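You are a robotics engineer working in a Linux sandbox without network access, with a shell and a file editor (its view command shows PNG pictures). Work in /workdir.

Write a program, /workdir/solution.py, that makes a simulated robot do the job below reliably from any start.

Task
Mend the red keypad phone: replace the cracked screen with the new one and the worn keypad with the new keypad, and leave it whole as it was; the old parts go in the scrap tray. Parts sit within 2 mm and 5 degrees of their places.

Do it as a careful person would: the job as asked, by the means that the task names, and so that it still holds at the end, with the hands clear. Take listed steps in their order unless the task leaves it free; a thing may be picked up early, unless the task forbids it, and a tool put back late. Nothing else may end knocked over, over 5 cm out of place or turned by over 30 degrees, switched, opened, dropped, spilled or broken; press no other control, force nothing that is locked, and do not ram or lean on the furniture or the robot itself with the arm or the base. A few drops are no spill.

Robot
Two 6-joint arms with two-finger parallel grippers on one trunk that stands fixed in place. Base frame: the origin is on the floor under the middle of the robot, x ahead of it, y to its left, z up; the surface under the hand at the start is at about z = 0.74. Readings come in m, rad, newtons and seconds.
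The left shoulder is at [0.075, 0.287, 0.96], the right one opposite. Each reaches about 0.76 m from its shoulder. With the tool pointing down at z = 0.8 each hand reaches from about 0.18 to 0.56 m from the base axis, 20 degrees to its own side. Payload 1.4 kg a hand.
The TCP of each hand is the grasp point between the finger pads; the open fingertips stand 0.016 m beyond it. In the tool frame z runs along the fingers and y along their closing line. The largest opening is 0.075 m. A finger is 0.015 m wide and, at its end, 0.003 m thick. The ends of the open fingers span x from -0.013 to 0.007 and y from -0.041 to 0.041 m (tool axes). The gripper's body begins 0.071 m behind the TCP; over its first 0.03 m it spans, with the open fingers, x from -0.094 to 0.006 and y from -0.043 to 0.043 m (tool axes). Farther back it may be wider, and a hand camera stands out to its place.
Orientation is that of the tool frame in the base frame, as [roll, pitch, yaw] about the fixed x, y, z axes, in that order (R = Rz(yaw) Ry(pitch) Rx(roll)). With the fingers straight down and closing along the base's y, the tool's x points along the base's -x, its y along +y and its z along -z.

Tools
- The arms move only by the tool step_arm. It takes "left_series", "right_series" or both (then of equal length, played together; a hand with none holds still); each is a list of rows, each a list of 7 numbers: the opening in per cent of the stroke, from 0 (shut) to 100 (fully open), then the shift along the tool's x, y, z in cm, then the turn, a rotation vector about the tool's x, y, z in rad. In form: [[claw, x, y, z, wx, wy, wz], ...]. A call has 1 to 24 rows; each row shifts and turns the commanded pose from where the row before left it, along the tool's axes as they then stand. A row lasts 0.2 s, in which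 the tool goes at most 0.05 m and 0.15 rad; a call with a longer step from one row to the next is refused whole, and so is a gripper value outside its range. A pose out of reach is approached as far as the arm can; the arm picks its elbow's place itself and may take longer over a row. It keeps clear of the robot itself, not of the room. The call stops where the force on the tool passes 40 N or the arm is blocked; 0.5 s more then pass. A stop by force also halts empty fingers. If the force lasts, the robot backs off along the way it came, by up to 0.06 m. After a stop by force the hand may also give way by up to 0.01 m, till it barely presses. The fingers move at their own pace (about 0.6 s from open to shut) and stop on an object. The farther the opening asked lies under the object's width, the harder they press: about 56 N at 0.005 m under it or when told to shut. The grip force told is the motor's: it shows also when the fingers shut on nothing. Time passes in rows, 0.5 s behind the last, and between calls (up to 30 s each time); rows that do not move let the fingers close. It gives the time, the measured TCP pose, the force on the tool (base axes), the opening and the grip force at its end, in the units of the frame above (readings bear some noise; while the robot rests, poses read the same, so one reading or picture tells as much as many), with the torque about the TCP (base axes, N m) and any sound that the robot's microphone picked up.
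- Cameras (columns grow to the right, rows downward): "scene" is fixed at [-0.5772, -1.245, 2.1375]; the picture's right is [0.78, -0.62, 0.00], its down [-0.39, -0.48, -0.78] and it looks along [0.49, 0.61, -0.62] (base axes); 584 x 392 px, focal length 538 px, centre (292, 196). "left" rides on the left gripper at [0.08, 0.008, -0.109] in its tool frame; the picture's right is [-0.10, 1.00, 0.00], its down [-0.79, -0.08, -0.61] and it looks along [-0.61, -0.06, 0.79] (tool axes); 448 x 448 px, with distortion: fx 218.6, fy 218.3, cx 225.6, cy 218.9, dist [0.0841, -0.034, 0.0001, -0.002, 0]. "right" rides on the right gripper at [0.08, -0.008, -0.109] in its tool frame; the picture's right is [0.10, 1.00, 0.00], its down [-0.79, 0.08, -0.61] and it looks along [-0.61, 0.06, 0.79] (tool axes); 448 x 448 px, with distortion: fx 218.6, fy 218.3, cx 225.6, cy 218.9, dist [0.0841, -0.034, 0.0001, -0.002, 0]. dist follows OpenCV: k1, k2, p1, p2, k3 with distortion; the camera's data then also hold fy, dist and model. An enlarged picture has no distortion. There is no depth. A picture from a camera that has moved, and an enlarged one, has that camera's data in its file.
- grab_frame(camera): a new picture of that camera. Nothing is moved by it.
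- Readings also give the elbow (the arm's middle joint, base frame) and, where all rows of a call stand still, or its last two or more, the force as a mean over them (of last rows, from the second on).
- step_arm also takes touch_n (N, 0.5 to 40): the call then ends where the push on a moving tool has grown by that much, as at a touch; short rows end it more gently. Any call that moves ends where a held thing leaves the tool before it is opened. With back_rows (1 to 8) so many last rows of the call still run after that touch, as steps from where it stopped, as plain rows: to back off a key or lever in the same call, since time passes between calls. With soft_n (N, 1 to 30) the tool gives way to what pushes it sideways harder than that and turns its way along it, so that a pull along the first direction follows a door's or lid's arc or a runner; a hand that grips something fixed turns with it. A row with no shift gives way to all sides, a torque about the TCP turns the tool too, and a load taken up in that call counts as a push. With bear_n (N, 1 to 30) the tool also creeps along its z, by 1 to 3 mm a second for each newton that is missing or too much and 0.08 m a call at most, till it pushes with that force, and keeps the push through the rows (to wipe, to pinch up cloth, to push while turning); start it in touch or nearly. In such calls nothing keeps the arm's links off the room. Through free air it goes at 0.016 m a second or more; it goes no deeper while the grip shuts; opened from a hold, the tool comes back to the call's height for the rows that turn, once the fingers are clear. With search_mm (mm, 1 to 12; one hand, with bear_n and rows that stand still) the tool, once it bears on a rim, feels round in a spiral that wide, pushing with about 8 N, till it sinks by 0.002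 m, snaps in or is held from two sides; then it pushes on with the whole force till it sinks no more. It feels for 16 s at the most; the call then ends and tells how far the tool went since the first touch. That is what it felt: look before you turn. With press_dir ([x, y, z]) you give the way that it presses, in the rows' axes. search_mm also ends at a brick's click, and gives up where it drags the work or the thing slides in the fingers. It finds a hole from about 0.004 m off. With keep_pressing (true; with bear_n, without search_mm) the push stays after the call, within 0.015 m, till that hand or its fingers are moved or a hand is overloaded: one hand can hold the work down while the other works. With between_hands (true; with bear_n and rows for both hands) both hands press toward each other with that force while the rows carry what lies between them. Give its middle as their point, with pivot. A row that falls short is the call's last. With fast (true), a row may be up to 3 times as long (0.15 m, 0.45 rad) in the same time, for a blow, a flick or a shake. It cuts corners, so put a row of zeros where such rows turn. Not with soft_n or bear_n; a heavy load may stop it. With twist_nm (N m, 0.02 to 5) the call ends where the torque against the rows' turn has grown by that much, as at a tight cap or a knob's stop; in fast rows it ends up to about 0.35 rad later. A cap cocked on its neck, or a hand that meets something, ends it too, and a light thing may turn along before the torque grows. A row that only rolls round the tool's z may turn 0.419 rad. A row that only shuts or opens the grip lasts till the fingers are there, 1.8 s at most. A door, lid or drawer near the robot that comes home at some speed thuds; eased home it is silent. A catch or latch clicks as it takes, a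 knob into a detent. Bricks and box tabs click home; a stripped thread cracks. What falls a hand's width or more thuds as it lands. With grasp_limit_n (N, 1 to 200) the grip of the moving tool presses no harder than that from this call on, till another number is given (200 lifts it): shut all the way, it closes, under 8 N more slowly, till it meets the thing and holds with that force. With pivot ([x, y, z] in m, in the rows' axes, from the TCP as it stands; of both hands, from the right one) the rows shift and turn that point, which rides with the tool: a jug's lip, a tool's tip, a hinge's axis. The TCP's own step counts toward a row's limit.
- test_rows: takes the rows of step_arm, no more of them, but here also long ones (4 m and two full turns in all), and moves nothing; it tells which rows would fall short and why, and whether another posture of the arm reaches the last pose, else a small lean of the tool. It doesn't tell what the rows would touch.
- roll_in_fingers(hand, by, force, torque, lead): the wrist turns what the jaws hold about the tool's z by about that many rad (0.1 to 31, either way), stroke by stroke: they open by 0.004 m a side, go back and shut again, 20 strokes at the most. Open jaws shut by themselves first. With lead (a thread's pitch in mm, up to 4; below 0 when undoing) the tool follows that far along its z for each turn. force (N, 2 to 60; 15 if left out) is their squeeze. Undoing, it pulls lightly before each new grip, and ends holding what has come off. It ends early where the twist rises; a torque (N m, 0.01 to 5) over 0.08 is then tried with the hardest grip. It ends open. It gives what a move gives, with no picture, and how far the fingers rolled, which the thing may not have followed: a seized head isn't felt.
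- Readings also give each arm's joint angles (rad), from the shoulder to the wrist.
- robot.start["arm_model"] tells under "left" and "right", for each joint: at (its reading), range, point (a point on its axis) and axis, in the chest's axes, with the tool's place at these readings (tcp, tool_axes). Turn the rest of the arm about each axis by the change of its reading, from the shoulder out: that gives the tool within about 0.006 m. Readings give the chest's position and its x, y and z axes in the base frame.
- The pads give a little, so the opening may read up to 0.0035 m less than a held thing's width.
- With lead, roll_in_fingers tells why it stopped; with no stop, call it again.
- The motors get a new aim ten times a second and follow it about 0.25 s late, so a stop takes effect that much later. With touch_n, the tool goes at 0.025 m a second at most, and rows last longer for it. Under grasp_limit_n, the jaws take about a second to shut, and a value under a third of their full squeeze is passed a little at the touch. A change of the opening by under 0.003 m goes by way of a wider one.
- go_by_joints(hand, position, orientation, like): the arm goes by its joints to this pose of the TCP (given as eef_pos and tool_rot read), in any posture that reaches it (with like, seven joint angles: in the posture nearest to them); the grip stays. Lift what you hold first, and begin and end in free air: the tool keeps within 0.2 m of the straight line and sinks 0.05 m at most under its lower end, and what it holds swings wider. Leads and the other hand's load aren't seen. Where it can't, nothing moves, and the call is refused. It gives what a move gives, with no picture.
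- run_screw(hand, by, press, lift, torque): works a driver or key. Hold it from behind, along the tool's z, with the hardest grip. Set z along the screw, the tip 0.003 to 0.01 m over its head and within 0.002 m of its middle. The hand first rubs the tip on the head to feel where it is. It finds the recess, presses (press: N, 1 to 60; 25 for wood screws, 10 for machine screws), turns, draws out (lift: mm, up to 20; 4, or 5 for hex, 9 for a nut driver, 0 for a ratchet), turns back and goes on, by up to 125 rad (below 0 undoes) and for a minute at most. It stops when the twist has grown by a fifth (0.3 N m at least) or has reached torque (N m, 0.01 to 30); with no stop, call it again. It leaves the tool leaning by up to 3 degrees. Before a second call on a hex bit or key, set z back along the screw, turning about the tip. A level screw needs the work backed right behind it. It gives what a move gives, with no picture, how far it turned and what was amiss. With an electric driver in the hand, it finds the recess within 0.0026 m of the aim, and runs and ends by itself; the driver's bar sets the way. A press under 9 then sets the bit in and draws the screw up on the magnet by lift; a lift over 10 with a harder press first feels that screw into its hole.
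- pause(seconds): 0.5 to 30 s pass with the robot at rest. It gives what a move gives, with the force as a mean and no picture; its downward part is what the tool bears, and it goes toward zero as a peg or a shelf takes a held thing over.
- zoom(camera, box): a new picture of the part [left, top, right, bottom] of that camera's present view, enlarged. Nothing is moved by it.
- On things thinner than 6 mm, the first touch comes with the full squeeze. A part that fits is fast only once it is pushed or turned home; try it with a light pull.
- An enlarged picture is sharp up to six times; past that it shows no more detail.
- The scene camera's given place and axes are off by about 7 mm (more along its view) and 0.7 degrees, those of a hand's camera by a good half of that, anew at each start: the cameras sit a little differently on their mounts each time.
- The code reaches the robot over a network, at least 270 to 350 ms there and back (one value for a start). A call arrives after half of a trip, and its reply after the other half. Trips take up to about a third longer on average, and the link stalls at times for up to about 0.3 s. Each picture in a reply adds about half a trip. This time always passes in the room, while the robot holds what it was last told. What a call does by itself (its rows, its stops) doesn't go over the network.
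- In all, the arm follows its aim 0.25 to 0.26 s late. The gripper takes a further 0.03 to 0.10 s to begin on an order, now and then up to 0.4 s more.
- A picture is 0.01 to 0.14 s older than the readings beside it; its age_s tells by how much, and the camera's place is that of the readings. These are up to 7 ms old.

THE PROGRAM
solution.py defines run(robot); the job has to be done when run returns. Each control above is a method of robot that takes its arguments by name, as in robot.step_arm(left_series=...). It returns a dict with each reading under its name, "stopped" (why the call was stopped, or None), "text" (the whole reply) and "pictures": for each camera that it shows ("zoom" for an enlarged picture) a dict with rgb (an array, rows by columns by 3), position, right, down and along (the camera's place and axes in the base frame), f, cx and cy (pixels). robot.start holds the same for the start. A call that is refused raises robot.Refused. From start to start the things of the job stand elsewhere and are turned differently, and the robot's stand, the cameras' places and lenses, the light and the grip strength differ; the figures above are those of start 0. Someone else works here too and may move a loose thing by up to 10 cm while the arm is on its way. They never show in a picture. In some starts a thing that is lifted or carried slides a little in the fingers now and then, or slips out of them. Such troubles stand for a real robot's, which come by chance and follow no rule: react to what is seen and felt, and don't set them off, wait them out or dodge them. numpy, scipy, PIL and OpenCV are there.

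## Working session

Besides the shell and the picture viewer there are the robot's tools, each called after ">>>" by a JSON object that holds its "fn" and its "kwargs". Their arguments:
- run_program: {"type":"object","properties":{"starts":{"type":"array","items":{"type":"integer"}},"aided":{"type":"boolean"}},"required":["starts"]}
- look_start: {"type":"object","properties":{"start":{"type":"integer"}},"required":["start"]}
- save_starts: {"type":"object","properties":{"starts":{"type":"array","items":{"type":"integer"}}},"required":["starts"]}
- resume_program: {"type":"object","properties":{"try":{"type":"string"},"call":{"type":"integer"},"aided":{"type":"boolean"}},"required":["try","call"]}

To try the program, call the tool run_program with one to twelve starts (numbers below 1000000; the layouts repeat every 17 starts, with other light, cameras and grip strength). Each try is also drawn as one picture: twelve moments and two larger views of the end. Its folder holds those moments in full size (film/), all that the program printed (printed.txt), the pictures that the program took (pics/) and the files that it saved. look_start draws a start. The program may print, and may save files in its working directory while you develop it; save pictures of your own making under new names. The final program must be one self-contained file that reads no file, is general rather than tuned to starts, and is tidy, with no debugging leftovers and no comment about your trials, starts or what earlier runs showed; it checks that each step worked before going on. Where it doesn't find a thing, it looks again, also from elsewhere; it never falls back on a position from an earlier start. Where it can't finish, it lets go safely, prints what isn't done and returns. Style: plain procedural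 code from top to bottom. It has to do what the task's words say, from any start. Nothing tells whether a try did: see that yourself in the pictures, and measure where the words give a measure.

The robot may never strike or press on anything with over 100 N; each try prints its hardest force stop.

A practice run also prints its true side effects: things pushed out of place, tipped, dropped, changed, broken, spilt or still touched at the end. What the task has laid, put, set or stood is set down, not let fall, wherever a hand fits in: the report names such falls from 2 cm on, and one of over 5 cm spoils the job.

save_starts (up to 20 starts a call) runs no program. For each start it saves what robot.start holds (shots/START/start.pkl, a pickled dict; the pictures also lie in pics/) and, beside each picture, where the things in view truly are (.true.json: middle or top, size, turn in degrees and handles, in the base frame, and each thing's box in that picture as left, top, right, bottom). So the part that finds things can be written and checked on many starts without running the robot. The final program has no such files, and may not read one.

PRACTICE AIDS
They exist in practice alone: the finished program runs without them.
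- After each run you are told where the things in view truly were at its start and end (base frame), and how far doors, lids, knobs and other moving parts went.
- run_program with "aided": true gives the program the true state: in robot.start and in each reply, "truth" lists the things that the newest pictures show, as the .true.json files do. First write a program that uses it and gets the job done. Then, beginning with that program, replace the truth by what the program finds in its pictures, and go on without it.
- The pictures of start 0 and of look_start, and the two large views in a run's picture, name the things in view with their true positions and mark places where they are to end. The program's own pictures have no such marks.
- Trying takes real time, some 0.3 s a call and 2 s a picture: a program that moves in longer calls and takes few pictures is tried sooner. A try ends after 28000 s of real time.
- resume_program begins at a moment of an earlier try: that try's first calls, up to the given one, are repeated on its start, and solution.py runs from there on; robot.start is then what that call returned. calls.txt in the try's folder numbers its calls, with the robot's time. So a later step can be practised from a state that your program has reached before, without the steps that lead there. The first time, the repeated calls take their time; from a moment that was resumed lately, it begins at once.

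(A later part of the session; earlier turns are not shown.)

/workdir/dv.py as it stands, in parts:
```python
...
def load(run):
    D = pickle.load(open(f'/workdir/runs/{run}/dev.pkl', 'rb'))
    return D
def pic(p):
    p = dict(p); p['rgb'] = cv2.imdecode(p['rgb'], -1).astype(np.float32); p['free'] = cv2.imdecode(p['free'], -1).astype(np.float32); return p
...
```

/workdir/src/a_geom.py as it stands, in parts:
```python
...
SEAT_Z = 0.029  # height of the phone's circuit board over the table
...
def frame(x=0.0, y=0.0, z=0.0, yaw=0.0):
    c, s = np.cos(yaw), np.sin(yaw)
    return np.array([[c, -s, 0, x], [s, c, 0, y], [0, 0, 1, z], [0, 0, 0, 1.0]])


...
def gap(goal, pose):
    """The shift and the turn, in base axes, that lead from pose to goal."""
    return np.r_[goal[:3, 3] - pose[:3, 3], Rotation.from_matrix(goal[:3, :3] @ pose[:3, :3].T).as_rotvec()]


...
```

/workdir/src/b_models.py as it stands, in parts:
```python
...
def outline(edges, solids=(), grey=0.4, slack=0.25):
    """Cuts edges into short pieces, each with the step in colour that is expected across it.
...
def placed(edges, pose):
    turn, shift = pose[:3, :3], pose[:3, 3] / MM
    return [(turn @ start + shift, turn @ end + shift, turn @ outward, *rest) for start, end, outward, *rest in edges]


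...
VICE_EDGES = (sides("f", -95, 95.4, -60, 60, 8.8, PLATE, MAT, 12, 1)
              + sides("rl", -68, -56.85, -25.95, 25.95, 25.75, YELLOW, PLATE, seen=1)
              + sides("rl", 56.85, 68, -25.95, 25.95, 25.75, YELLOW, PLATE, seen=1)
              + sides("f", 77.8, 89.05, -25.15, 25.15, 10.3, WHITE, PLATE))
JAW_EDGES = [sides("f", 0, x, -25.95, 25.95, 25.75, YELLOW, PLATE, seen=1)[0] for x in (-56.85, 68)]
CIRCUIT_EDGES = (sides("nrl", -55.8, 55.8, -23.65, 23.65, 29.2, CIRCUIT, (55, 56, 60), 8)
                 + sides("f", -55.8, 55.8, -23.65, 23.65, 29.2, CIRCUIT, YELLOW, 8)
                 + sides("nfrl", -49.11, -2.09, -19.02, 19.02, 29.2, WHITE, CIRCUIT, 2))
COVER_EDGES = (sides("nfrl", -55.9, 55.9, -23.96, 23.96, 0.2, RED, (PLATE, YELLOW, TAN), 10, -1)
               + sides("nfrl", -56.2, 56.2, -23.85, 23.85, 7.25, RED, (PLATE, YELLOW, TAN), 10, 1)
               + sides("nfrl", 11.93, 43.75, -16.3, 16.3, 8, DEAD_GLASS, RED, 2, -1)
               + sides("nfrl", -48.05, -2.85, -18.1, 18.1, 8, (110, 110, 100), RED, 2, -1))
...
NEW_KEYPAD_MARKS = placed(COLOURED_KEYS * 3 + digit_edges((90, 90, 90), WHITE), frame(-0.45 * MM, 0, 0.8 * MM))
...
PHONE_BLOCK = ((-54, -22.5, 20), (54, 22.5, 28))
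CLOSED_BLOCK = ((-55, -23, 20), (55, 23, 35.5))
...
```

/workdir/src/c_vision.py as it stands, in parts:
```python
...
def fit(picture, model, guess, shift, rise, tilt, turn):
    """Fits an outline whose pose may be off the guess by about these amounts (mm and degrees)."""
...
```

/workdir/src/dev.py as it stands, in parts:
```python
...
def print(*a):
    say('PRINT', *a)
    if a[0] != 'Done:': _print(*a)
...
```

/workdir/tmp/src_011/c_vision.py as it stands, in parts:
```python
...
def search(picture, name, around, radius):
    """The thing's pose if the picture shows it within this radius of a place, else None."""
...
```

```bash
cd /workdir; mkdir -p good028 && cp -r src solution.py good028/; grep -n -e heard -e PRINT runs/028_start214/log.txt | cut -c1-200; ./pr 028_start214 | awk '/Done: fit the new keypad/{f=1} f' | head -90 | cut -c1-200
```

```text
4:[11 28s] PRINT Done: find the phone
14:[23 56s] REPLY step_arm ['heard: pop'] None
20:[30 68s] PRINT Done: take the cover off
35:[49 110s] PRINT Done: scrap the worn keypad
64:[81 161s] PRINT Done: scrap the cracked screen
99:[116 225s] PRINT Done: fit the new screen
133:[148 282s] PRINT Done: fit the new keypad
157:[173 321s] REPLY step_arm ['heard: snap, pop'] None
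161:[175 321s] >>> seated? [-0.4 -0.1 -0.1  6.1  4.9 -1.5] heard: snap, pop
166:[179 326s] >>> seated? [-0.4 -0.3 -0.5  4.5 -4.2 -2.7] heard: snap, pop
185:[194 351s] >>> seated? [-0.4 -0.3 -0.6  3.5 -5.7 -2.9] heard: snap, pop
204:[209 376s] >>> seated? [-0.4 -0.2 -0.9  4.7 -8.6 -2.3] heard: snap, pop
221:[222 401s] PRINT Trying again: the cover does not click on
224:[227 405s] >>> seated? [-0.3 -0.2 -0.8  4.9 -8.9 -2.4] heard: snap, pop
235:[242 430s] >>> seated? [-0.4 -0.3 -0.9  3.7 -8.5 -3.5] heard: snap, pop
246:[257 456s] >>> seated? [-0.3 -0.2 -0.8  4.1 -8.3 -3.6] heard: snap, pop
255:[270 482s] PRINT Trying again: the cover does not click on
258:[275 486s] >>> seated? [-0.3 -0.3 -0.6  2.9 -8.3 -3.5] heard: snap, pop
269:[290 511s] >>> seated? [-0.4 -0.3 -0.8  2.7 -8.1 -3. ] heard: snap, pop
280:[305 537s] >>> seated? [-0.4 -0.3 -0.7  1.6 -7.5 -2.6] heard: snap, pop
289:[318 562s] PRINT Trying again: the cover does not click on
292:[323 566s] >>> seated? [-0.3 -0.3 -0.7  2.7 -8.1 -3. ] heard: snap, pop
303:[338 592s] >>> seated? [-0.4 -0.3 -0.9  1.2 -8.8 -2.2] heard: snap, pop
314:[353 618s] >>> seated? [-0.4 -0.2 -0.9  0.7 -9.1 -2. ] heard: snap, pop
323:[366 643s] PRINT Trying again: the cover does not click on
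326:[371 647s] >>> seated? [-0.3 -0.2 -0.7  0.  -9.6 -1.9] heard: snap, pop
337:[386 673s] >>> seated? [-0.5 -0.2 -0.9  0.7 -9.  -1.1] heard: snap, pop
348:[401 698s] >>> seated? [-0.4 -0.3 -0.9  0.2 -9.6 -1.3] heard: snap, pop
357:[414 724s] PRINT Trying again: the cover does not click on
360:[419 728s] >>> seated? [ -0.2  -0.2  -0.7   1.  -13.7  -0.7] heard: snap, pop
371:[434 754s] >>> seated? [-0.4 -0.3 -0.6  0.9 -8.9 -1.9] heard: snap, pop
382:[449 779s] >>> seated? [-0.4 -0.2 -0.8  2.3 -8.6 -0.9] heard: snap, pop
391:[462 805s] PRINT Trying again: the cover does not click on
394:[467 809s] >>> seated? [-0.3 -0.2 -0.7  1.7 -8.3 -1.5] heard: snap, pop
405:[482 835s] >>> seated? [-0.4 -0.2 -0.9  1.5 -9.1 -0.3] heard: snap, pop
416:[497 860s] >>> seated? [-0.4 -0.2 -0.9  1.3 -8.6 -1.5] heard: snap, pop
425:[510 886s] PRINT Trying again: the cover does not click on
428:[515 890s] >>> seated? [ -0.3  -0.2  -0.8   0.4 -10.3  -1.5] heard: snap, pop
439:[530 916s] >>> seated? [-0.4 -0.3 -0.9 -0.2 -9.5 -1.4] heard: snap, pop
450:[545 941s] >>> seated? [-0.5 -0.3 -0.9  1.4 -8.  -1.1] heard: snap, pop
459:[558 966s] PRINT Trying again: the cover does not click on
460:[562 974s] PRINT Not done: click the cover on
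[148 282s] PRINT Done: fit the new keypad
[148 282s] choose cover right False 10 0 -5.9 -5.9
[150 288s] sight cover 0.99 [-1.8 1.2 -1.6 -4.9 -5. 3.8]
[150 288s] miss [ -2.2 0.5 -30.5 -6.3 -7.3 2.9]
[152 291s] sight cover 1.0 [-0.5 0.4 0. 0.9 0.3 1.2]
[152 291s] miss [ -1.5 1.3 -14.5 1.2 -1.4 2.7]
[154 294s] sight cover 1.0 [-0.1 0.2 0.1 0.3 0.3 -1.1]
[154 294s] miss [-0.7 1.5 -0.1 -0.1 0.4 1.6]
[157 299s] held cover 1.0 [-0. -1.4 0.6 -3.8 3.6 -5.9]
[157 299s] picked cover 0.0469
[159 304s] held cover 1.01 [-0. -0. 0. -0.3 0.5 -0. ]
[160 304s] phone 0.94 [ 0.2 -0.3 0.3 -1.7 1.4 -1. ]
[162 308s] held cover 1.0 [-0. 0. 0.1 1.8 0.3 0.7]
[163 308s] phone 0.96 [-1.3 1.3 -0.4 -3.4 -2.9 1.1]
[163 308s] miss [ 1.8 1.7 -2.2 4.5 -16.5 -3.1]
[165 311s] held cover 1.0 [-0. -0. 0. -1.9 0.3 -0.9]
[166 311s] phone 0.94 [ 0.2 0. -0.2 0.9 0.3 0.2]
[166 311s] miss [ 0.4 0.3 -1.6 1.4 -10.7 3.7]
[168 314s] held cover 1.0 [-0. -0. 0. 0.4 0.5 0.3]
[169 314s] phone 0.95 [-0.1 -0.1 0.1 1.1 1.2 0.5]
[169 314s] miss [-0.9 -0.7 -0.5 -2.1 -4.2 3.7]
[171 318s] held cover 1.0 [ 0. 0. -0.1 1.6 -0.6 -0. ]
[172 318s] phone 0.94 [-0.1 -0.1 -0.1 -1.6 -0.2 -0.4]
[172 318s] miss [-0.4 -0.5 -0.3 -4.1 -5.8 3.4]
[173 321s] REPLY step_arm ['heard: snap, pop'] None
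[173 321s] send right 8 heel [353. -90.7 773.3] lag [-0.5 14.3 6.6 9. -9.4 6.6] F [-1.4, -0.9, 2.6] op 0.0469 27.3
[174 321s] held cover 0.99 [ 0. -0. 0.1 1. -10.1 -0.7]
[175 321s] phone 0.96 [-0.1 -0.3 -0.4 -4.4 -4.4 -2.3]
[175 321s] >>> seated? [-0.4 -0.1 -0.1 6.1 4.9 -1.5] heard: snap, pop
[176 324s] send right 2 heel [353.4 -90.5 773.8] lag [-0.5 13.8 7.9 7.9 -9.4 6.6] F [-1.7, -0.7, 0.6] op 0.064 0.0
[177 326s] send right 8 heel [352.5 -91. 788.8] lag [ -0.5 -16.6 -14.9 11.6 -9.4 6.6] F [0.7, 0.6, -1.4] op 0.064 0.0
[178 326s] phone 0.9 [0.1 0.9 0.8 7.6 3.5 1.8]
[179 326s] sight cover 1.0 [ 0.3 -0.2 -0.4 -1.6 -9.1 -1.3]
[179 326s] >>> seated? [-0.4 -0.3 -0.5 4.5 -4.2 -2.7] heard: snap, pop
[180 330s] send right 2 heel [352.5 -91.2 788.4] lag [ -0.7 -16.7 -13.4 10.8 -9.3 6.5] F [0.3, 0.0, -1.9] op 0.0158 0.0
[181 330s] phone 0.9 [ 0. -0.2 -0.1 -3.3 -0.2 -0.6]
[182 334s] send right 8 heel [357.6 -92. 783.2] lag [ -4.1 13.7 -15.6 -10.1 -6.8 -8.8] F [-2.6, -1.5, -0.1] op 0.0158 0.0
[183 334s] phone 0.95 [ 0.4 -1.5 -0.2 -2.5 1.3 -2.6]
[184 337s] send right 8 heel [358. -90.9 778.8] lag [ -6.2 15.1 -12.3 -23.7 -6.5 -6.9] F [-3.5, -1.4, 0.3] op 0.0158 0.0
[185 337s] phone 0.88 [ 0.6 -0.5 -0.4 -1.6 -0. -1.8]
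[185 337s] push 12 [ 1.4 0. -0.3]
[186 340s] send right 9 heel [356.9 -90.4 779. ] lag [-3. 12.9 6.1 -3.6 3.9 -1.5] F [-1.1, -0.2, 3.9] op 0.0158 0.4
[187 340s] phone 0.97 [ 0. 0.3 -0.5 3.6 -5.9 1.4]
[187 340s] push 18 [ 1.7 0. -0.5]
[188 343s] send right 9 heel [357.2 -91.1 779.3] lag [-1. 20.2 11.9 -5.4 4.6 -1.7] F [-0.1, -0.2, 8.7] op 0.0158 0.6
[189 343s] phone 0.97 [ 0. -0.6 0. -1.6 1.8 -0.5]
[189 343s] push 26 [ 1.7 -0. -0.4]
[190 347s] send right 9 heel [357. -90.3 778.9] lag [-2.4 29.4 18.4 -5.7 8.4 -2.3] F [-1.3, -0.1, 9.3] op 0.0158 0.1
[191 349s] send right 8 heel [358.7 -89. 795.2] lag [ -2.9 -20.3 -5.4 7.9 8.2 -2.4] F [-0.2, -1.0, -1.6] op 0.0158 0.0
[192 351s] send right 2 heel [358.9 -88.9 795.3] lag [ -2.8 -20.6 -4.1 7.3 8.2 -2.4] F [-0.4, 0.3, -1.2] op 0.0749 0.0
[193 351s] phone 0.96 [-0.1 0.9 1.4 1.9 3.2 1.5]
[194 351s] sight cover 1.0 [ 0.3 0. -0.6 3.5 -5.7 -0.2]
[194 351s] >>> seated? [-0.4 -0.3 -0.6 3.5 -5.7 -2.9] heard: snap, pop
[195 355s] send right 2 heel [359.3 -89.5 794.4] lag [ -2.9 -19.7 -3.6 7.6 8. -2.3] F [0.4, 1.3, -1.7] op 0.0158 0.0
[196 355s] phone 0.92 [-0. -0.1 -0.2 -2.5 -0.7 0.7]
[197 358s] send right 8 heel [358.1 -91.2 781.9] lag [ -5.3 5.8 8.7 -13.7 7.8 -8. ] F [-1.0, 0.0, 1.0] op 0.0158 0.0
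[198 358s] phone 0.94 [ 0.4 -0.7 -1. -2.9 -1.3 -3.1]
[199 362s] send right 8 heel [357.9 -90.8 779.4] lag [ -5.8 18. 6.1 -19.4 8.1 -10.6] F [-1.2, 0.7, 3.0] op 0.0158 0.3
[200 362s] phone 0.89 [-0.1 -0.1 0.2 1.3 0.2 -0.4]
[200 362s] push 12 [ 0.8 0.2 -0.3]
[201 365s] send right 9 heel [357.3 -90. 779. ] lag [-4.4 10.8 7.4 -4.6 3.7 -1.4] F [-1.9, -0.4, 4.2] op 0.0158 0.0
[202 365s] phone 0.93 [-0.3 0.7 -0.1 1. -7.8 1.8]
[202 365s] push 18 [ 0.9 0.2 -0.2]
[203 368s] send right 9 heel [357.7 -90.8 778.8] lag [-1.2 18.1 12.2 -5.7 6.3 -1.4] F [-1.4, -0.5, 7.1] op 0.0158 0.4
[204 368s] phone 0.88 [-0.5 -0.2 -0.2 0. 7. 0.5]
[204 368s] push 26 [ 0.8 0.2 -0.1]
[205 371s] send right 9 heel [358.1 -91. 778.9] lag [-0.8 29.3 17.8 -6.4 8.3 -1.7] F [-1.0, -0.1, 9.9] op 0.0158 0.2
[206 374s] send right 8 heel [359.4 -90.3 795.4] lag [ -0.3 -20.3 -6.1 6. 8.5 -0.8] F [2.0, 1.2, -0.9] op 0.0158 0.0
[207 376s] send right 2 heel [359.2 -89.9 795.5] lag [ -1.5 -20.2 -5.9 6. 8.3 -0.9] F [-1.0, -0.9, -0.8] op 0.0746 0.0
[208 376s] phone 0.99 [0.2 0.7 1.2 3.2 4.7 1.6]
[209 376s] sight cover 1.0 [ 0.6 0.1 -0.9 4.7 -8.6 0.6]
[209 376s] >>> seated? [-0.4 -0.2 -0.9 4.7 -8.6 -2.3] heard: snap, pop
[210 380s] send right 2 heel [359.2 -90. 795. ] lag [ -1.8 -18.7 -4.7 5.6 8.3 -1. ] F [-1.0, -0.8, -1.8] op 0.0158 0.1
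[211 380s] phone 0.9 [ 0.1 0.1 0.1 -1.6 -1. -0.1]
[212 383s] send right 8 heel [359.3 -90.2 784. ] lag [ -1.5 9.9 8.1 -10.9 7.9 -1.7] F [-1.3, -0.6, 1.8] op 0.0158 0.1
[213 383s] phone 0.89 [-0.2 -0.4 -0.8 -2.2 -0.1 -1.6]
[214 386s] send right 8 heel [358.8 -90.2 779.1] lag [ -1.8 11.7 15.2 -24.1 8.1 -1.4] F [1.0, 0.8, 3.7] op 0.0155 0.1
[215 386s] phone 0.89 [-0.1 -0. -0. 0.2 -1.2 0.5]
[215 386s] push 12 [-0.2 -0.3 -0.2]
[216 390s] send right 9 heel [358.9 -90.2 779.1] lag [-1.6 11.2 7.7 -4.1 4. -1.6] F [-1.1, -0.7, 5.1] op 0.0155 0.0
[217 390s] phone 0.89 [-0.1 0. 0.1 0.4 0.5 0.2]
[217 390s] push 18 [-0.2 -0.3 -0.1]
[218 393s] send right 9 heel [358.9 -90.5 778.6] lag [-0.8 17.5 12.8 -4.8 6.3 -1.8] F [-1.3, -1.0, 7.9] op 0.0155 0.1
[219 393s] phone 0.89 [-0. -0.2 -0.4 -0.1 0.1 -0.7]
[219 393s] push 26 [-0.2 -0.2 -0.1]
[220 397s] send right 9 heel [358.9 -90.2 778.7] lag [-2. 29. 18. -4.8 7.9 -2. ] F [1.3, 1.1, 9.5] op 0.0155 0.1
[221 399s] send right 8 heel [360.7 -89.6 795.1] lag [ -0.7 -20.9 -5.2 6.6 8.2 -0.6] F [1.7, 1.9, -2.3] op 0.0158 0.0
[222 401s] send right 2 heel [360.8 -89.7 795.2] lag [ -0.4 -20.8 -5. 6.5 8.1 -0.5] F [1.7, 0.7, -1.3] op 0.0749 0.1
[222 401s] PRINT Trying again: the cover does not click on
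[226 405s] phone 0.98 [0. 0.9 1. 3.8 3.2 1.7]
```

```bash
cd /workdir && ./pr 028_start216 | awk '/Done: fit the new keypad/{f=1} f' | grep -v -e 'held ' -e 'phone' | head -120 | cut -c1-200
```

```text
[164 289s] PRINT Done: fit the new keypad
[164 289s] choose cover left False 10 0 -3.0 -3.4
[166 295s] sight cover 0.99 [-0.8 0.6 -2.5 4.5 -1.8 3.6]
[166 295s] miss [ -0.4 -0.8 -32.1 2.5 -9. -0.8]
[168 298s] sight cover 0.99 [-0.5 -1.5 0.2 5.1 -1. -2.2]
[168 298s] miss [ -1.1 -0.7 -14.6 6.5 2.6 0.2]
[170 301s] sight cover 0.99 [-0.3 -0.8 0.2 -0.5 0.4 -1.2]
[170 301s] miss [ 1.6 -2.1 1.4 -1.8 -4. -1. ]
[172 303s] sight cover 0.99 [-0.1 -0.5 0.1 -5.6 0.2 -0.3]
[172 303s] miss [-2.7 -0.5 -0.7 1.8 5.6 -0.8]
[174 305s] sight cover 0.99 [-0.2 0. -0. -0.2 1.5 -1.1]
[174 305s] miss [-0.7 -0.2 -0.8 3.9 -2.4 -0.2]
[177 310s] picked cover 0.0472
[183 319s] miss [ 2.2 0.1 -2. 2.8 -10.6 7.6]
[186 322s] miss [-1. 1.3 -0.3 4.2 1.8 -2.5]
[189 325s] miss [ 0.9 -0.1 -0.2 -0.1 -3.7 3.5]
[192 328s] miss [ 0.9 -0.1 -0.1 -0.4 -3.8 3.8]
[195 331s] miss [ 0.9 -0.2 0.1 0.8 -3.3 4. ]
[198 334s] miss [ 0.8 -0.2 0.4 1. -3.3 4.2]
[201 337s] miss [ 0.2 0. 0.2 -0.9 -4.6 3.6]
[202 340s] send left 8 heel [456.7 103.3 774.8] lag [ -0.2 15.7 0.6 -10.6 7.9 -6.7] F [-1.1, -0.3, 2.6] op 0.0472 26.0
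[204 340s] >>> seated? [-0.3 0.1 0.2 -0.3 4.4 -4.5] 
[205 343s] send left 2 heel [457.1 103.2 775. ] lag [ -0.1 15.7 0.7 -10.5 7.9 -6.7] F [-1.9, 0.4, 0.7] op 0.0641 0.0
[206 345s] send left 8 heel [457.6 102.9 791.8] lag [ -0.6 -18.1 -16.7 15.4 7.3 -5.7] F [-0.5, 0.7, -1.9] op 0.0641 0.0
[208 345s] sight cover 0.99 [ 0.2 -0.2 0.2 6.7 -14.2 1.5]
[208 345s] >>> seated? [ 0. -0. 0.4 6.4 -9.8 -3. ] 
[209 349s] send left 2 heel [457.9 102.7 790.8] lag [ -0.7 -18. -15. 15.2 8. -5.6] F [-1.2, -0.2, -1.7] op 0.0158 0.0
[211 352s] send left 8 heel [461.3 102.7 782.6] lag [ -2.7 12.8 -19.8 -6.5 7.8 -6.7] F [-2.8, 1.1, 1.4] op 0.0158 0.1
[213 355s] send left 8 heel [461. 102.3 779.7] lag [ -4.5 18.8 2.7 -18.9 7.6 -5.9] F [1.0, -0.7, 2.1] op 0.0158 0.4
[214 355s] push 12 [ 1.1 1.1 -1. ]
[215 358s] send left 9 heel [460.8 101.1 779.4] lag [-0.8 13.9 2.3 5.7 5.8 -1.7] F [0.7, -1.2, 3.0] op 0.0158 0.0
[216 358s] push 18 [ 1.4 0.8 -0.3]
[217 362s] send left 9 heel [460.3 101.4 778.4] lag [-2.2 22.2 9.1 5.2 5. -0.6] F [0.3, 0.0, 7.3] op 0.0158 0.1
[218 362s] push 26 [1.5 0.8 0. ]
[219 365s] send left 9 heel [461. 102.4 778.4] lag [ 1.2 35.5 16.1 7.4 9.2 -2.2] F [1.5, -1.4, 10.1] op 0.0158 0.0
[220 367s] send left 8 heel [461.8 102. 796. ] lag [ 0.6 -15.8 -20.2 16.6 7.6 -2.1] F [-2.0, 0.3, -2.6] op 0.0158 0.0
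[221 369s] send left 2 heel [461.9 101.4 796.3] lag [ -0.5 -15.4 -19.8 17. 8.1 -1.6] F [-1.4, 0.4, -1.4] op 0.0749 0.0
[223 369s] sight cover 1.0 [ -0.2 0. -0.7 2.2 -10.2 -2.5]
[223 369s] >>> seated? [ -0.6 0. -0.7 2.2 -10.2 -5.4] 
[224 373s] send left 2 heel [462.3 102. 795.3] lag [ 0.5 -15.1 -17.9 16.8 7.9 -2. ] F [-0.1, 1.0, -2.0] op 0.0158 0.2
[226 376s] send left 8 heel [462.1 103. 783.3] lag [-1.7 12.5 0.2 -7.3 7.9 -6.7] F [-1.4, 0.4, 0.5] op 0.0158 0.1
[228 379s] send left 8 heel [462.3 102.3 779.2] lag [ -3.2 18.1 1.5 -11.8 7.9 -6.9] F [-0.3, -0.1, 2.4] op 0.0158 0.0
[229 379s] push 12 [ 0.3 1.2 -0.4]
[230 382s] send left 9 heel [461.4 100.5 779.2] lag [-2.7 14. 3.7 4.9 4.1 -0.9] F [-0.5, 0.4, 4.0] op 0.0158 0.0
[231 382s] push 18 [ 0.3 1.2 -0.3]
[232 386s] send left 9 heel [461.7 101.4 778.7] lag [-0.5 22.9 8.4 7.5 6. -1.7] F [-0.2, 0.0, 7.4] op 0.0158 0.0
[233 386s] push 26 [ 0.3 1.2 -0.1]
[234 389s] send left 9 heel [461.9 101.6 778.6] lag [-0.1 35.7 15.9 9.7 8.1 -1.6] F [-0.8, 0.6, 8.4] op 0.0158 0.0
[235 391s] send left 8 heel [462.9 101.5 795.4] lag [ 0.6 -18.4 -18.8 16.5 8.1 -1.9] F [2.0, -0.7, -1.7] op 0.0158 0.1
[236 393s] send left 2 heel [462.9 101.5 795.4] lag [ 0.6 -18.4 -18.8 16.5 8.1 -1.9] F [-2.2, 1.6, -2.1] op 0.0749 0.0
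[238 393s] sight cover 1.0 [ 0.5 -0.1 -0.9 2.5 -11.7 0.4]
[238 393s] >>> seated? [ -0.7 0. -0.9 2.6 -11.7 -5. ] 
[239 398s] send left 2 heel [463.3 101.4 794.4] lag [ 0.3 -17.9 -16.7 16. 6.7 -2. ] F [-0.2, 0.9, -1.2] op 0.0158 0.1
[241 401s] send left 8 heel [462.6 102.6 784.2] lag [ -1.8 11.3 5.1 -11.6 8. -6.3] F [-0.9, 1.0, 0.9] op 0.0158 0.2
[243 404s] send left 8 heel [461.4 102.8 778.6] lag [ -3.5 11.5 12. -25.8 7.3 -7.9] F [0.3, -0.3, 4.2] op 0.0158 0.0
[244 404s] push 12 [ 1.2 0.7 -0.4]
[245 407s] send left 9 heel [460.4 100.9 779.5] lag [-3. 14.2 4.8 3.1 4. -1.5] F [0.1, 0.0, 4.9] op 0.0158 0.2
[246 407s] push 18 [ 1.2 0.7 -0.3]
[247 411s] send left 9 heel [461. 102. 778.8] lag [ 0. 22.7 9.5 6.8 6.1 -0.9] F [0.0, 0.7, 6.7] op 0.0158 0.1
[248 411s] push 26 [ 1.2 0.7 -0.2]
[249 414s] send left 9 heel [460.9 102.7 778.4] lag [ 0.8 34.5 17. 7.3 8. -1. ] F [-3.2, 1.8, 8.0] op 0.0158 0.1
[250 416s] send left 8 heel [462.1 102.2 795.6] lag [ 1. -19.7 -14.8 13.3 7.8 -0.7] F [1.8, -1.1, -1.5] op 0.0158 0.0
[251 418s] send left 2 heel [462.1 102.3 795.7] lag [ 1.1 -19.5 -14.8 13.1 7.8 -0.6] F [-2.4, 1.4, -2.1] op 0.0745 0.1
[251 418s] PRINT Trying again: the cover does not click on
[254 422s] choose cover left False 10 0 -4.7 -5.1
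[256 425s] sight cover 1.0 [ 1. -0.9 0.6 -1.3 -8.6 -0.8]
[256 425s] miss [ 1.3 -0. -28.5 1.1 -10.2 -2.2]
[258 428s] sight cover 1.0 [-0.2 0.2 -0.8 5.5 -1.2 -0.2]
[258 428s] miss [ 0.5 -0.2 -13.8 1.5 -4.1 3.4]
[260 431s] sight cover 0.99 [ 0. 0.2 -0.1 -0.5 -2.5 1.9]
[260 431s] miss [-1.8 0.5 -3.3 2.2 4.1 2.2]
[262 433s] sight cover 0.99 [ 0.1 -0.2 -0.2 1.1 -0. -0.2]
[262 433s] miss [-1.1 0.3 -2.2 2.5 1. 3.1]
[264 436s] sight cover 0.99 [ 0. -0. 0. -1.6 1.3 -1. ]
[264 436s] miss [-0.4 0.1 -0.7 -0.2 -0.3 2.1]
[266 441s] REPLY step_arm ['heard: pop'] None
[267 441s] picked cover 0.0468
[273 447s] miss [ 2.1 -0.3 -1.8 1.4 -12.2 1.9]
[276 450s] miss [ 1.5 -0.3 1.1 1.5 -10.9 1.4]
[279 453s] miss [-1.1 0.4 0.9 3.7 -0.1 9.7]
[282 456s] miss [ 0.4 -0.4 0.7 -0. -7.3 7.8]
[283 460s] send left 8 heel [456. 103.8 775. ] lag [-2.8 16. 2.7 8.6 8. 9.3] F [-0.3, 0.4, 0.8] op 0.0468 32.2
[285 460s] >>> seated? [ 0.4 0.4 1.1 -1.9 7.1 -8.1] 
[286 463s] send left 2 heel [456.4 103.6 775.9] lag [-3.1 15.9 2.6 8.7 8.1 9.1] F [-1.0, 0.6, -0.4] op 0.0641 0.3
[287 465s] send left 8 heel [457.1 104. 792. ] lag [ -2. -22. -8.9 8.4 7. 9.7] F [1.6, -1.1, -2.5] op 0.0641 0.0
[289 465s] sight cover 1.0 [ 0.4 -0.9 -0.7 7.5 -17.9 -9.9]
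[289 465s] >>> seated? [ 0.1 -0.4 0.3 5.7 -10.8 -17.9] 
[290 470s] send left 2 heel [456.5 104. 790.8] lag [ -1.6 -21.5 -8.8 8. 7. 9.3] F [2.5, -1.6, -0.8] op 0.0158 0.1
[292 473s] send left 8 heel [462.1 102.5 783.4] lag [ -3.9 9.4 -9.4 -12.7 6.5 -5.8] F [-3.3, 0.8, -0.2] op 0.0158 0.0
[294 476s] send left 8 heel [463.1 101.9 779.7] lag [ -4.7 14.1 11.2 -19.3 6.3 -6.4] F [-1.3, 0.1, 2.2] op 0.0158 0.6
[295 476s] push 12 [-0.6 1. -1.1]
[296 479s] REPLY step_arm ['heard: snap'] None
[296 479s] send left 9 heel [462.9 101.8 779.2] lag [-0. 11.8 7.8 2.1 5.2 -0.1] F [1.0, -1.4, 4.6] op 0.0158 0.1
[297 482s] REPLY step_arm ['heard: pop'] None
[297 482s] send left 8 heel [462.5 102.7 794.2] lag [ 1.4 -21. -15.5 12.3 5.5 0.5] F [1.5, -0.2, -2.8] op 0.0158 0.1
[298 483s] send left 2 heel [462.6 102.7 794.3] lag [ 1.5 -21. -15.3 12.4 5.4 0.5] F [1.3, -0.5, -1.2] op 0.0749 0.0
[300 483s] sight cover 1.0 [ -0.1 0.2 -1.1 4. -12.9 6. ]
[300 483s] >>> seated? [ -0.7 -0.1 -1.1 4.1 -12.9 -11.9] heard: snapheard: pop
[301 488s] send left 2 heel [463. 102.4 793.5] lag [ 1.7 -19.9 -14. 12.4 5.8 0.8] F [1.7, -1.2, -1.9] op 0.0158 0.1
[303 491s] send left 8 heel [463.3 102. 784.8] lag [ 0.9 11. 8.6 -12.7 5.2 0.5] F [0.0, -0.5, 1.6] op 0.0158 0.1
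[305 494s] REPLY step_arm ['heard: snap'] None
[305 494s] send left 8 heel [462.3 102.3 778.7] lag [ -0.1 13. 10.3 -19.1 5.2 -1. ] F [-0.7, 0.0, 3.1] op 0.0158 0.2
[306 494s] push 12 [-0. 0.2 -0.2]
[307 497s] send left 9 heel [462.5 103.1 778.9] lag [ 0.3 13.6 8.6 1.2 4.1 2. ] F [-2.8, 0.2, 4.2] op 0.0158 0.1
[308 500s] send left 8 heel [462.8 103.5 794.7] lag [ 1.6 -22. -9.8 8.9 4.2 2.6] F [1.5, 0.3, -1.9] op 0.0158 0.1
[309 502s] send left 2 heel [462.6 103.2 795. ] lag [ 0.7 -21.3 -10. 8.7 4. 2.2] F [2.8, -2.1, -0.3] op 0.0745 0.0
[311 502s] sight cover 1.0 [ 0.6 0. -0.8 3.4 -11.6 0.2]
[311 502s] >>> seated? [ -0.6 0. -0.8 3.5 -11.6 -11.7] heard: snapheard: popheard: snap
[311 502s] PRINT Done: click the cover on
[312 507s] real 869 cpu 54
```

```bash
cd /workdir && cat > t64.py <<'E'
import re,glob
for f in sorted(glob.glob('runs/0[12]*_start*/log.txt')):
    L=open(f).read().split('\n'); out=[]; on=False; prev=''
    for l in L:
        if 'Done: fit the new keypad' in l or 'fit the new keypad' in l: on=True
        if on:
            if 'REPLY' in l and 'heard' in l: out.append(re.search(r"heard: ([a-z, ]*)",l).group(1).upper().replace(' ',''))
            if '>>> seated' in l:
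                v=re.search(r'seated\? \[([^\]]*)\]',l).group(1).split()
                out.append(v[2] if 'sight cover' in prev else 'h'+v[2])
            if '] push' in l: out.append('p'+l.split('push')[1].split()[0])
        prev=l
    if out: print(f[5:-8],' '.join(out[:26]))
E
python3 t64.py
```

```text
016_start14 h0.8 h0. SNAP h-1. h-0.7 POP h0.5 h0.5 SNAP h-1. h-1.1 POP h0.2 SNAP h-0.6 h-0.7 h-0.8 POP h0.2 SNAP,POP h-0.6 h-0.5 h-0.5 THUD
016_start8 h3.4 SNAP h-1. h-0.9 h-0.9 POP SNAP h-0.9 h-0.9 h-0.9 h-0.8 POP SNAP h-0.9 h-0.8 h-0.9 h-0.8 POP SNAP h-0.8 h-0.9 h-0.9 h-0.9 POP SNAP h-1.
017_start0 h-0.1 0.5 SNAP p12 -0.7
017_start1 h0.6 0.4 SNAP p12 -1.2
017_start14 h3. h1.6 h1.2 0.3 SNAP p12 -1.1
017_start16 h-0.1 0.4 SNAP p12 -0.5
017_start5 h-0.1 0.3 SNAP p12 -0.8
017_start9 h-0.1 0.2 SNAP p12 -0.8
018_start10 h0.4 0.6 p12 SNAP -0.8
018_start28 h0.6 0.2 p12 SNAP -0.9
018_start29 h0.6 0.5 SNAP p12 -0.7
018_start3 h0.2 0.4 SNAP p12 -0.8
018_start32 h0.6 0.7 SNAP p12 -0.7
018_start4 h0.7 0.5 SNAP p12 -0.7
018_start6 h0.5 0.5 p12 SNAP -1.
018_start7 h3.7 h2.3 h0.8 -0.1 p12 SNAP -1.2
019_start2 h1.3 h0.4 0.5 SNAP p12 -0.7
019_start25 SNAP -0.9
019_start30 h0.4 0.6 p12 SNAP -0.9
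019_start34 h0.2 0.4 SNAP p12 -0.8
019_start35 h1.5 h0.7 0.5 p12 SNAP -0.8
019_start37 h1.1 0.2 p12 SNAP -0.7
019_start42 h0.4 0.3 p12 SNAP -0.6
019_start43 h0.7 0.5 p12 SNAP -0.6
019_start45 h0.9 0.1 SNAP p12 -1.1
019_start50 h0.3 0.2 p12 SNAP -1.
021_start100 h0.6 1.1 SNAP p12 -0.1
021_start101 h1. 0.4 p12 0.4 p12 SNAP -0.8
021_start102 h0.3 0.6 SNAP p12 -0.5
021_start103 h1. 0.4 p12 SNAP -0.8
021_start104 SNAP -0.6
021_start105 h0.2 0.4 p12 SNAP -1.
021_start106 h0.3 0.6 SNAP p12 -0.5
021_start107 SNAP -0.6
021_start108 SNAP -0.5
021_start109 h0.5 0.5 SNAP p12 -0.9
021_start110 h0.4 0.3 p12 SNAP -0.5
021_start111 SNAP -0.6
022_start51 h0.4 0.4 p12 SNAP -1.2
022_start60 h1.3 h0.4 -0. SNAP p12 -1.1
024_start119 h0.3 0.4 p12 SNAP -0.6
024_start122 SNAP -0.8
024_start127 h1.3 h0.8 0.2 p12 SNAP -0.8
024_start128 h0.4 0.4 SNAP p12 -0.5
024_start130 h0.2 0. p12 SNAP -1.2
024_start131 h1.3 h0.4 0.4 p12 SNAP -0.6
024_start132 h1.6 h0.9 0.1 p12 p18 p26 -0.7 p12 p18 p26 -0.6 p12 p18 p26 POP h0.6 0.6 p12 SNAP -1.
024_start133 h1.6 SNAP -0.8
024_start134 h0.3 0.4 p12 SNAP -0.8
024_start135 SNAP -0.8
025_start52 h0.5 0.4 p12 SNAP -0.7
025_start53 h1.4 h0.4 0.3 SNAP p12 -1.
025_start55 h1.2 0.4 p12 SNAP -0.5
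025_start58 h0.8 0.7 SNAP p12 -0.6
025_start62 h0.2 -0. SNAP p12 -0.9
026_start56 h0.5 0.5 SNAP p12 -0.6
026_start57 h0.3 0.7 SNAP p12 -0.4
026_start59 h0.4 -0.1 p12 SNAP -1.1
026_start61 h0.4 0.6 SNAP p12 -0.7
026_start62 h0.6 -0.1 SNAP p12 -1.6
026_start63 h0.5 0.4 p12 SNAP -0.6
027_start54 h0.5 0.2 SNAP p12 -0.8
027_start56 h0.3 0.2 SNAP p12 -0.5
027_start64 h3.2 h1.5 0.3 p12 SNAP -1.1
027_start65 h1.1 h0.6 0.2 SNAP p12 -1.
027_start66 h-0.1 0.3 SNAP p12 -1.4
027_start67 h2. h0.6 0. p12 SNAP -1.
027_start70 h0.5 0.6 p12 SNAP -0.5
028_start204 h3.1 h1.9 h1.2 0.2 SNAP p12 -0.9
028_start205 h2.1 h0.4 0.5 p12 SNAP -0.8
028_start206 h1.1 0.3 SNAP p12 -0.9
028_start207 h2.1 h1.4 0.2 SNAP p12 -0.7
028_start209 h1.4 h0.8 0.6 SNAP p12 -0.6
028_start211 h0.7 0.6 SNAP p12 -0.7
028_start212 h0.6 0.4 SNAP p12 -0.9
028_start213 SNAP -0.8
028_start214 SNAP,POP h-0.1 -0.5 p12 p18 p26 -0.6 p12 p18 p26 -0.9 p12 p18 p26 -0.8 p12 p18 p26 -0.9 p12 p18 p26 -0.8 p12 p18 p26
028_start215 h1.6 h1.2 0.9 p12 SNAP -0.6
028_start216 h0.2 0.4 p12 p18 p26 -0.7 p12 p18 p26 -0.9 p12 p18 p26 POP h1.1 0.3 p12 SNAP POP -1.1 SNAP p12 -0.8
028_start220 h1.8 h0.7 0.1 SNAP p12 -0.9
```

```bash
cd /workdir && cat > t65.py <<'E'
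from dv import *
D=load(sys.argv[1]); lo,hi=int(sys.argv[2]),int(sys.argv[3])
V=outline(VICE_EDGES+JAW_EDGES,[CLOSED_BLOCK]); C=outline(placed(COVER_EDGES, frame(z=SEAT_Z))); B=outline(CIRCUIT_EDGES,[PHONE_BLOCK]); K=outline(placed(NEW_KEYPAD_MARKS,frame(-.0255,0,.029)))
for p in D['pics']:
    if not lo<=p['n']<=hi: continue
    f=[f for f in p.get('fits',[]) if f['prior']==(3,4,2,1)]
    if not f: continue
    f=f[-1]; q=pic(p); q['eye']=f['eye']; q['solids']=f['solids']
    v,s=fit(q,V,f['pose'],2,.3,.2,.3)
    if 'close' in p['tag']: q['solids']=[]
    c,s2=fit(q,K if 'close' in p['tag'] else B,f['pose'],3,.3,.2,.6)
    print(p['n'],p['tag'],round(s,2),round(s2,2),gap(c,v)*1e3)
E
python3 t65.py 028_start214 0 330 | awk 'NR<45 || NR%4==0'
```

```text
16 park cover 0.73 0.19 [-4.01 -3.26  0.04  0.05 -2.56  0.16]
33 scrap worn keypad 0.98 0.54 [-0.23  0.02 -0.1   0.06 -2.77  1.36]
51 scrap cracked screen 0.94 0.95 [ 0.08  0.03 -0.02 -0.05 -1.81 -0.13]
97 fit_in new screen 0.99 0.88 [ 0.1   0.03 -0.06  0.03 -0.39 -1.  ]
100 fit_in new screen 0.96 0.91 [ 0.09  0.05 -0.08 -0.08  0.03 -0.76]
103 fit_in new screen 0.89 0.91 [-0.84  0.15  0.15 -0.38 -4.71  0.8 ]
106 fit_in new screen 0.94 0.9 [ 0.1   0.05 -0.13 -0.03 -0.14 -0.75]
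109 fit_in new screen 0.9 0.9 [-0.81  0.13  0.14 -0.44 -4.62  0.44]
112 fit_in new screen 0.94 0.92 [ 0.1   0.08 -0.18 -0.13 -0.54 -0.32]
115 fit_in new screen 1.0 0.91 [ 0.12  0.07 -0.03 -0.34 -0.93 -0.72]
132 fit_in new keypad 0.58 1.0 [ 0.09  0.1  -0.07 -0.12  0.   -0.34]
135 fit_in new keypad 0.65 0.69 [ 0.1   0.1  -0.08 -0.15 -0.11 -0.04]
138 fit_in new keypad 0.68 0.69 [ 0.11  0.1  -0.07 -0.09 -0.3   0.29]
141 fit_in new keypad 0.72 0.62 [ 0.12  0.07 -0.08 -0.1  -0.33 -0.37]
144 fit_in new keypad 0.81 0.62 [ 0.1   0.08 -0.05 -0.05 -0.26 -0.58]
147 fit_in new keypad 0.67 0.95 [ 0.06  0.12 -0.07 -0.09  0.56  0.04]
160 close_up 0.72 0.92 [-1.59 -0.24  0.11  0.17 -1.08 -1.16]
163 close_up 0.7 0.97 [-1.7  -0.24  0.08  0.52 -0.72 -0.76]
166 close_up 0.65 0.96 [-1.58 -0.21  0.01  0.59 -0.99 -0.56]
169 close_up 0.62 0.94 [ 0.28 -0.29  0.05  0.43 -0.96 -1.67]
172 close_up 0.61 0.94 [-1.67 -0.26  0.07  0.34 -0.76 -1.15]
175 close_up 0.7 1.0 [ 0.09 -0.16  0.08  0.56 -2.06 -2.39]
178 close_up 1.0 1.0 [ 0.26 -0.1   0.06 -0.42 -0.73 -2.31]
181 close_up 0.69 0.99 [-0.04 -0.14  0.12  0.49 -2.03 -3.09]
183 close_up 0.81 0.99 [-0.08 -0.15  0.09  0.61 -1.74 -3.08]
185 close_up 0.85 0.99 [-0.04 -0.15  0.1   0.73 -1.74 -3.09]
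187 close_up 0.88 0.99 [ 0.15 -0.14  0.15  0.42 -3.29 -2.95]
189 close_up 0.71 1.0 [ 0.1  -0.12  0.16  0.5  -2.65 -3.2 ]
193 close_up 1.0 1.0 [ 0.26 -0.08  0.07 -0.41 -0.5  -1.69]
196 close_up 0.68 0.99 [ 0.04 -0.16  0.16 -0.07 -1.88 -2.6 ]
198 close_up 0.66 0.99 [ 0.1  -0.14  0.15  0.16 -2.37 -2.18]
200 close_up 0.53 0.99 [ 0.09 -0.21  0.12  0.57 -2.21 -2.95]
202 close_up 0.5 1.0 [ 0.21 -0.19 -0.03  0.28 -1.58 -2.7 ]
204 close_up 0.56 0.99 [ 0.11 -0.21  0.02  0.46 -0.92 -2.78]
208 close_up 1.0 0.99 [ 0.28 -0.14  0.06 -0.58 -0.23 -1.74]
211 close_up 0.68 0.99 [ 0.12 -0.19  0.13  0.08 -1.42 -2.56]
213 close_up 0.58 0.99 [ 0.14 -0.17  0.11  0.17 -1.5  -2.37]
215 close_up 0.54 0.99 [ 0.15 -0.2   0.1   0.57 -1.71 -2.94]
217 close_up 0.57 0.99 [ 0.16 -0.21  0.1   0.58 -1.67 -2.9 ]
219 close_up 0.52 0.99 [ 0.2  -0.19  0.08  0.28 -1.85 -2.56]
226 close_up 1.0 0.99 [ 0.13 -0.09  0.11 -0.5  -0.85 -1.58]
229 close_up 0.69 0.99 [ 0.19 -0.15  0.09  0.04 -0.83 -2.42]
231 close_up 0.58 0.99 [ 0.17 -0.17  0.12  0.13 -1.15 -2.51]
233 close_up 0.56 1.0 [ 0.19 -0.17  0.1   0.25 -1.42 -2.66]
244 close_up 0.56 0.99 [ 0.19 -0.17  0.11  0.07 -1.26 -2.42]
252 close_up 0.51 0.99 [ 0.17 -0.22  0.04  0.64 -0.84 -3.05]
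263 close_up 0.49 0.99 [ 0.19 -0.2   0.05  0.64 -0.79 -2.74]
277 close_up 0.69 1.0 [ 0.17 -0.17  0.11  0.1  -1.01 -2.3 ]
285 close_up 0.52 0.99 [ 0.27 -0.1  -0.1   0.33 -0.76 -2.62]
296 close_up 0.55 1.0 [ 0.19 -0.09  0.1   0.63 -1.79 -2.81]
307 close_up 0.67 1.0 [ 0.16 -0.01  0.12  0.09 -1.28 -2.41]
315 close_up 0.49 1.0 [ 0.33  0.03 -0.07  0.36 -1.25 -2.6 ]
329 close_up 0.56 0.99 [ 0.21  0.09  0.11  0.37 -1.7  -2.18]
```

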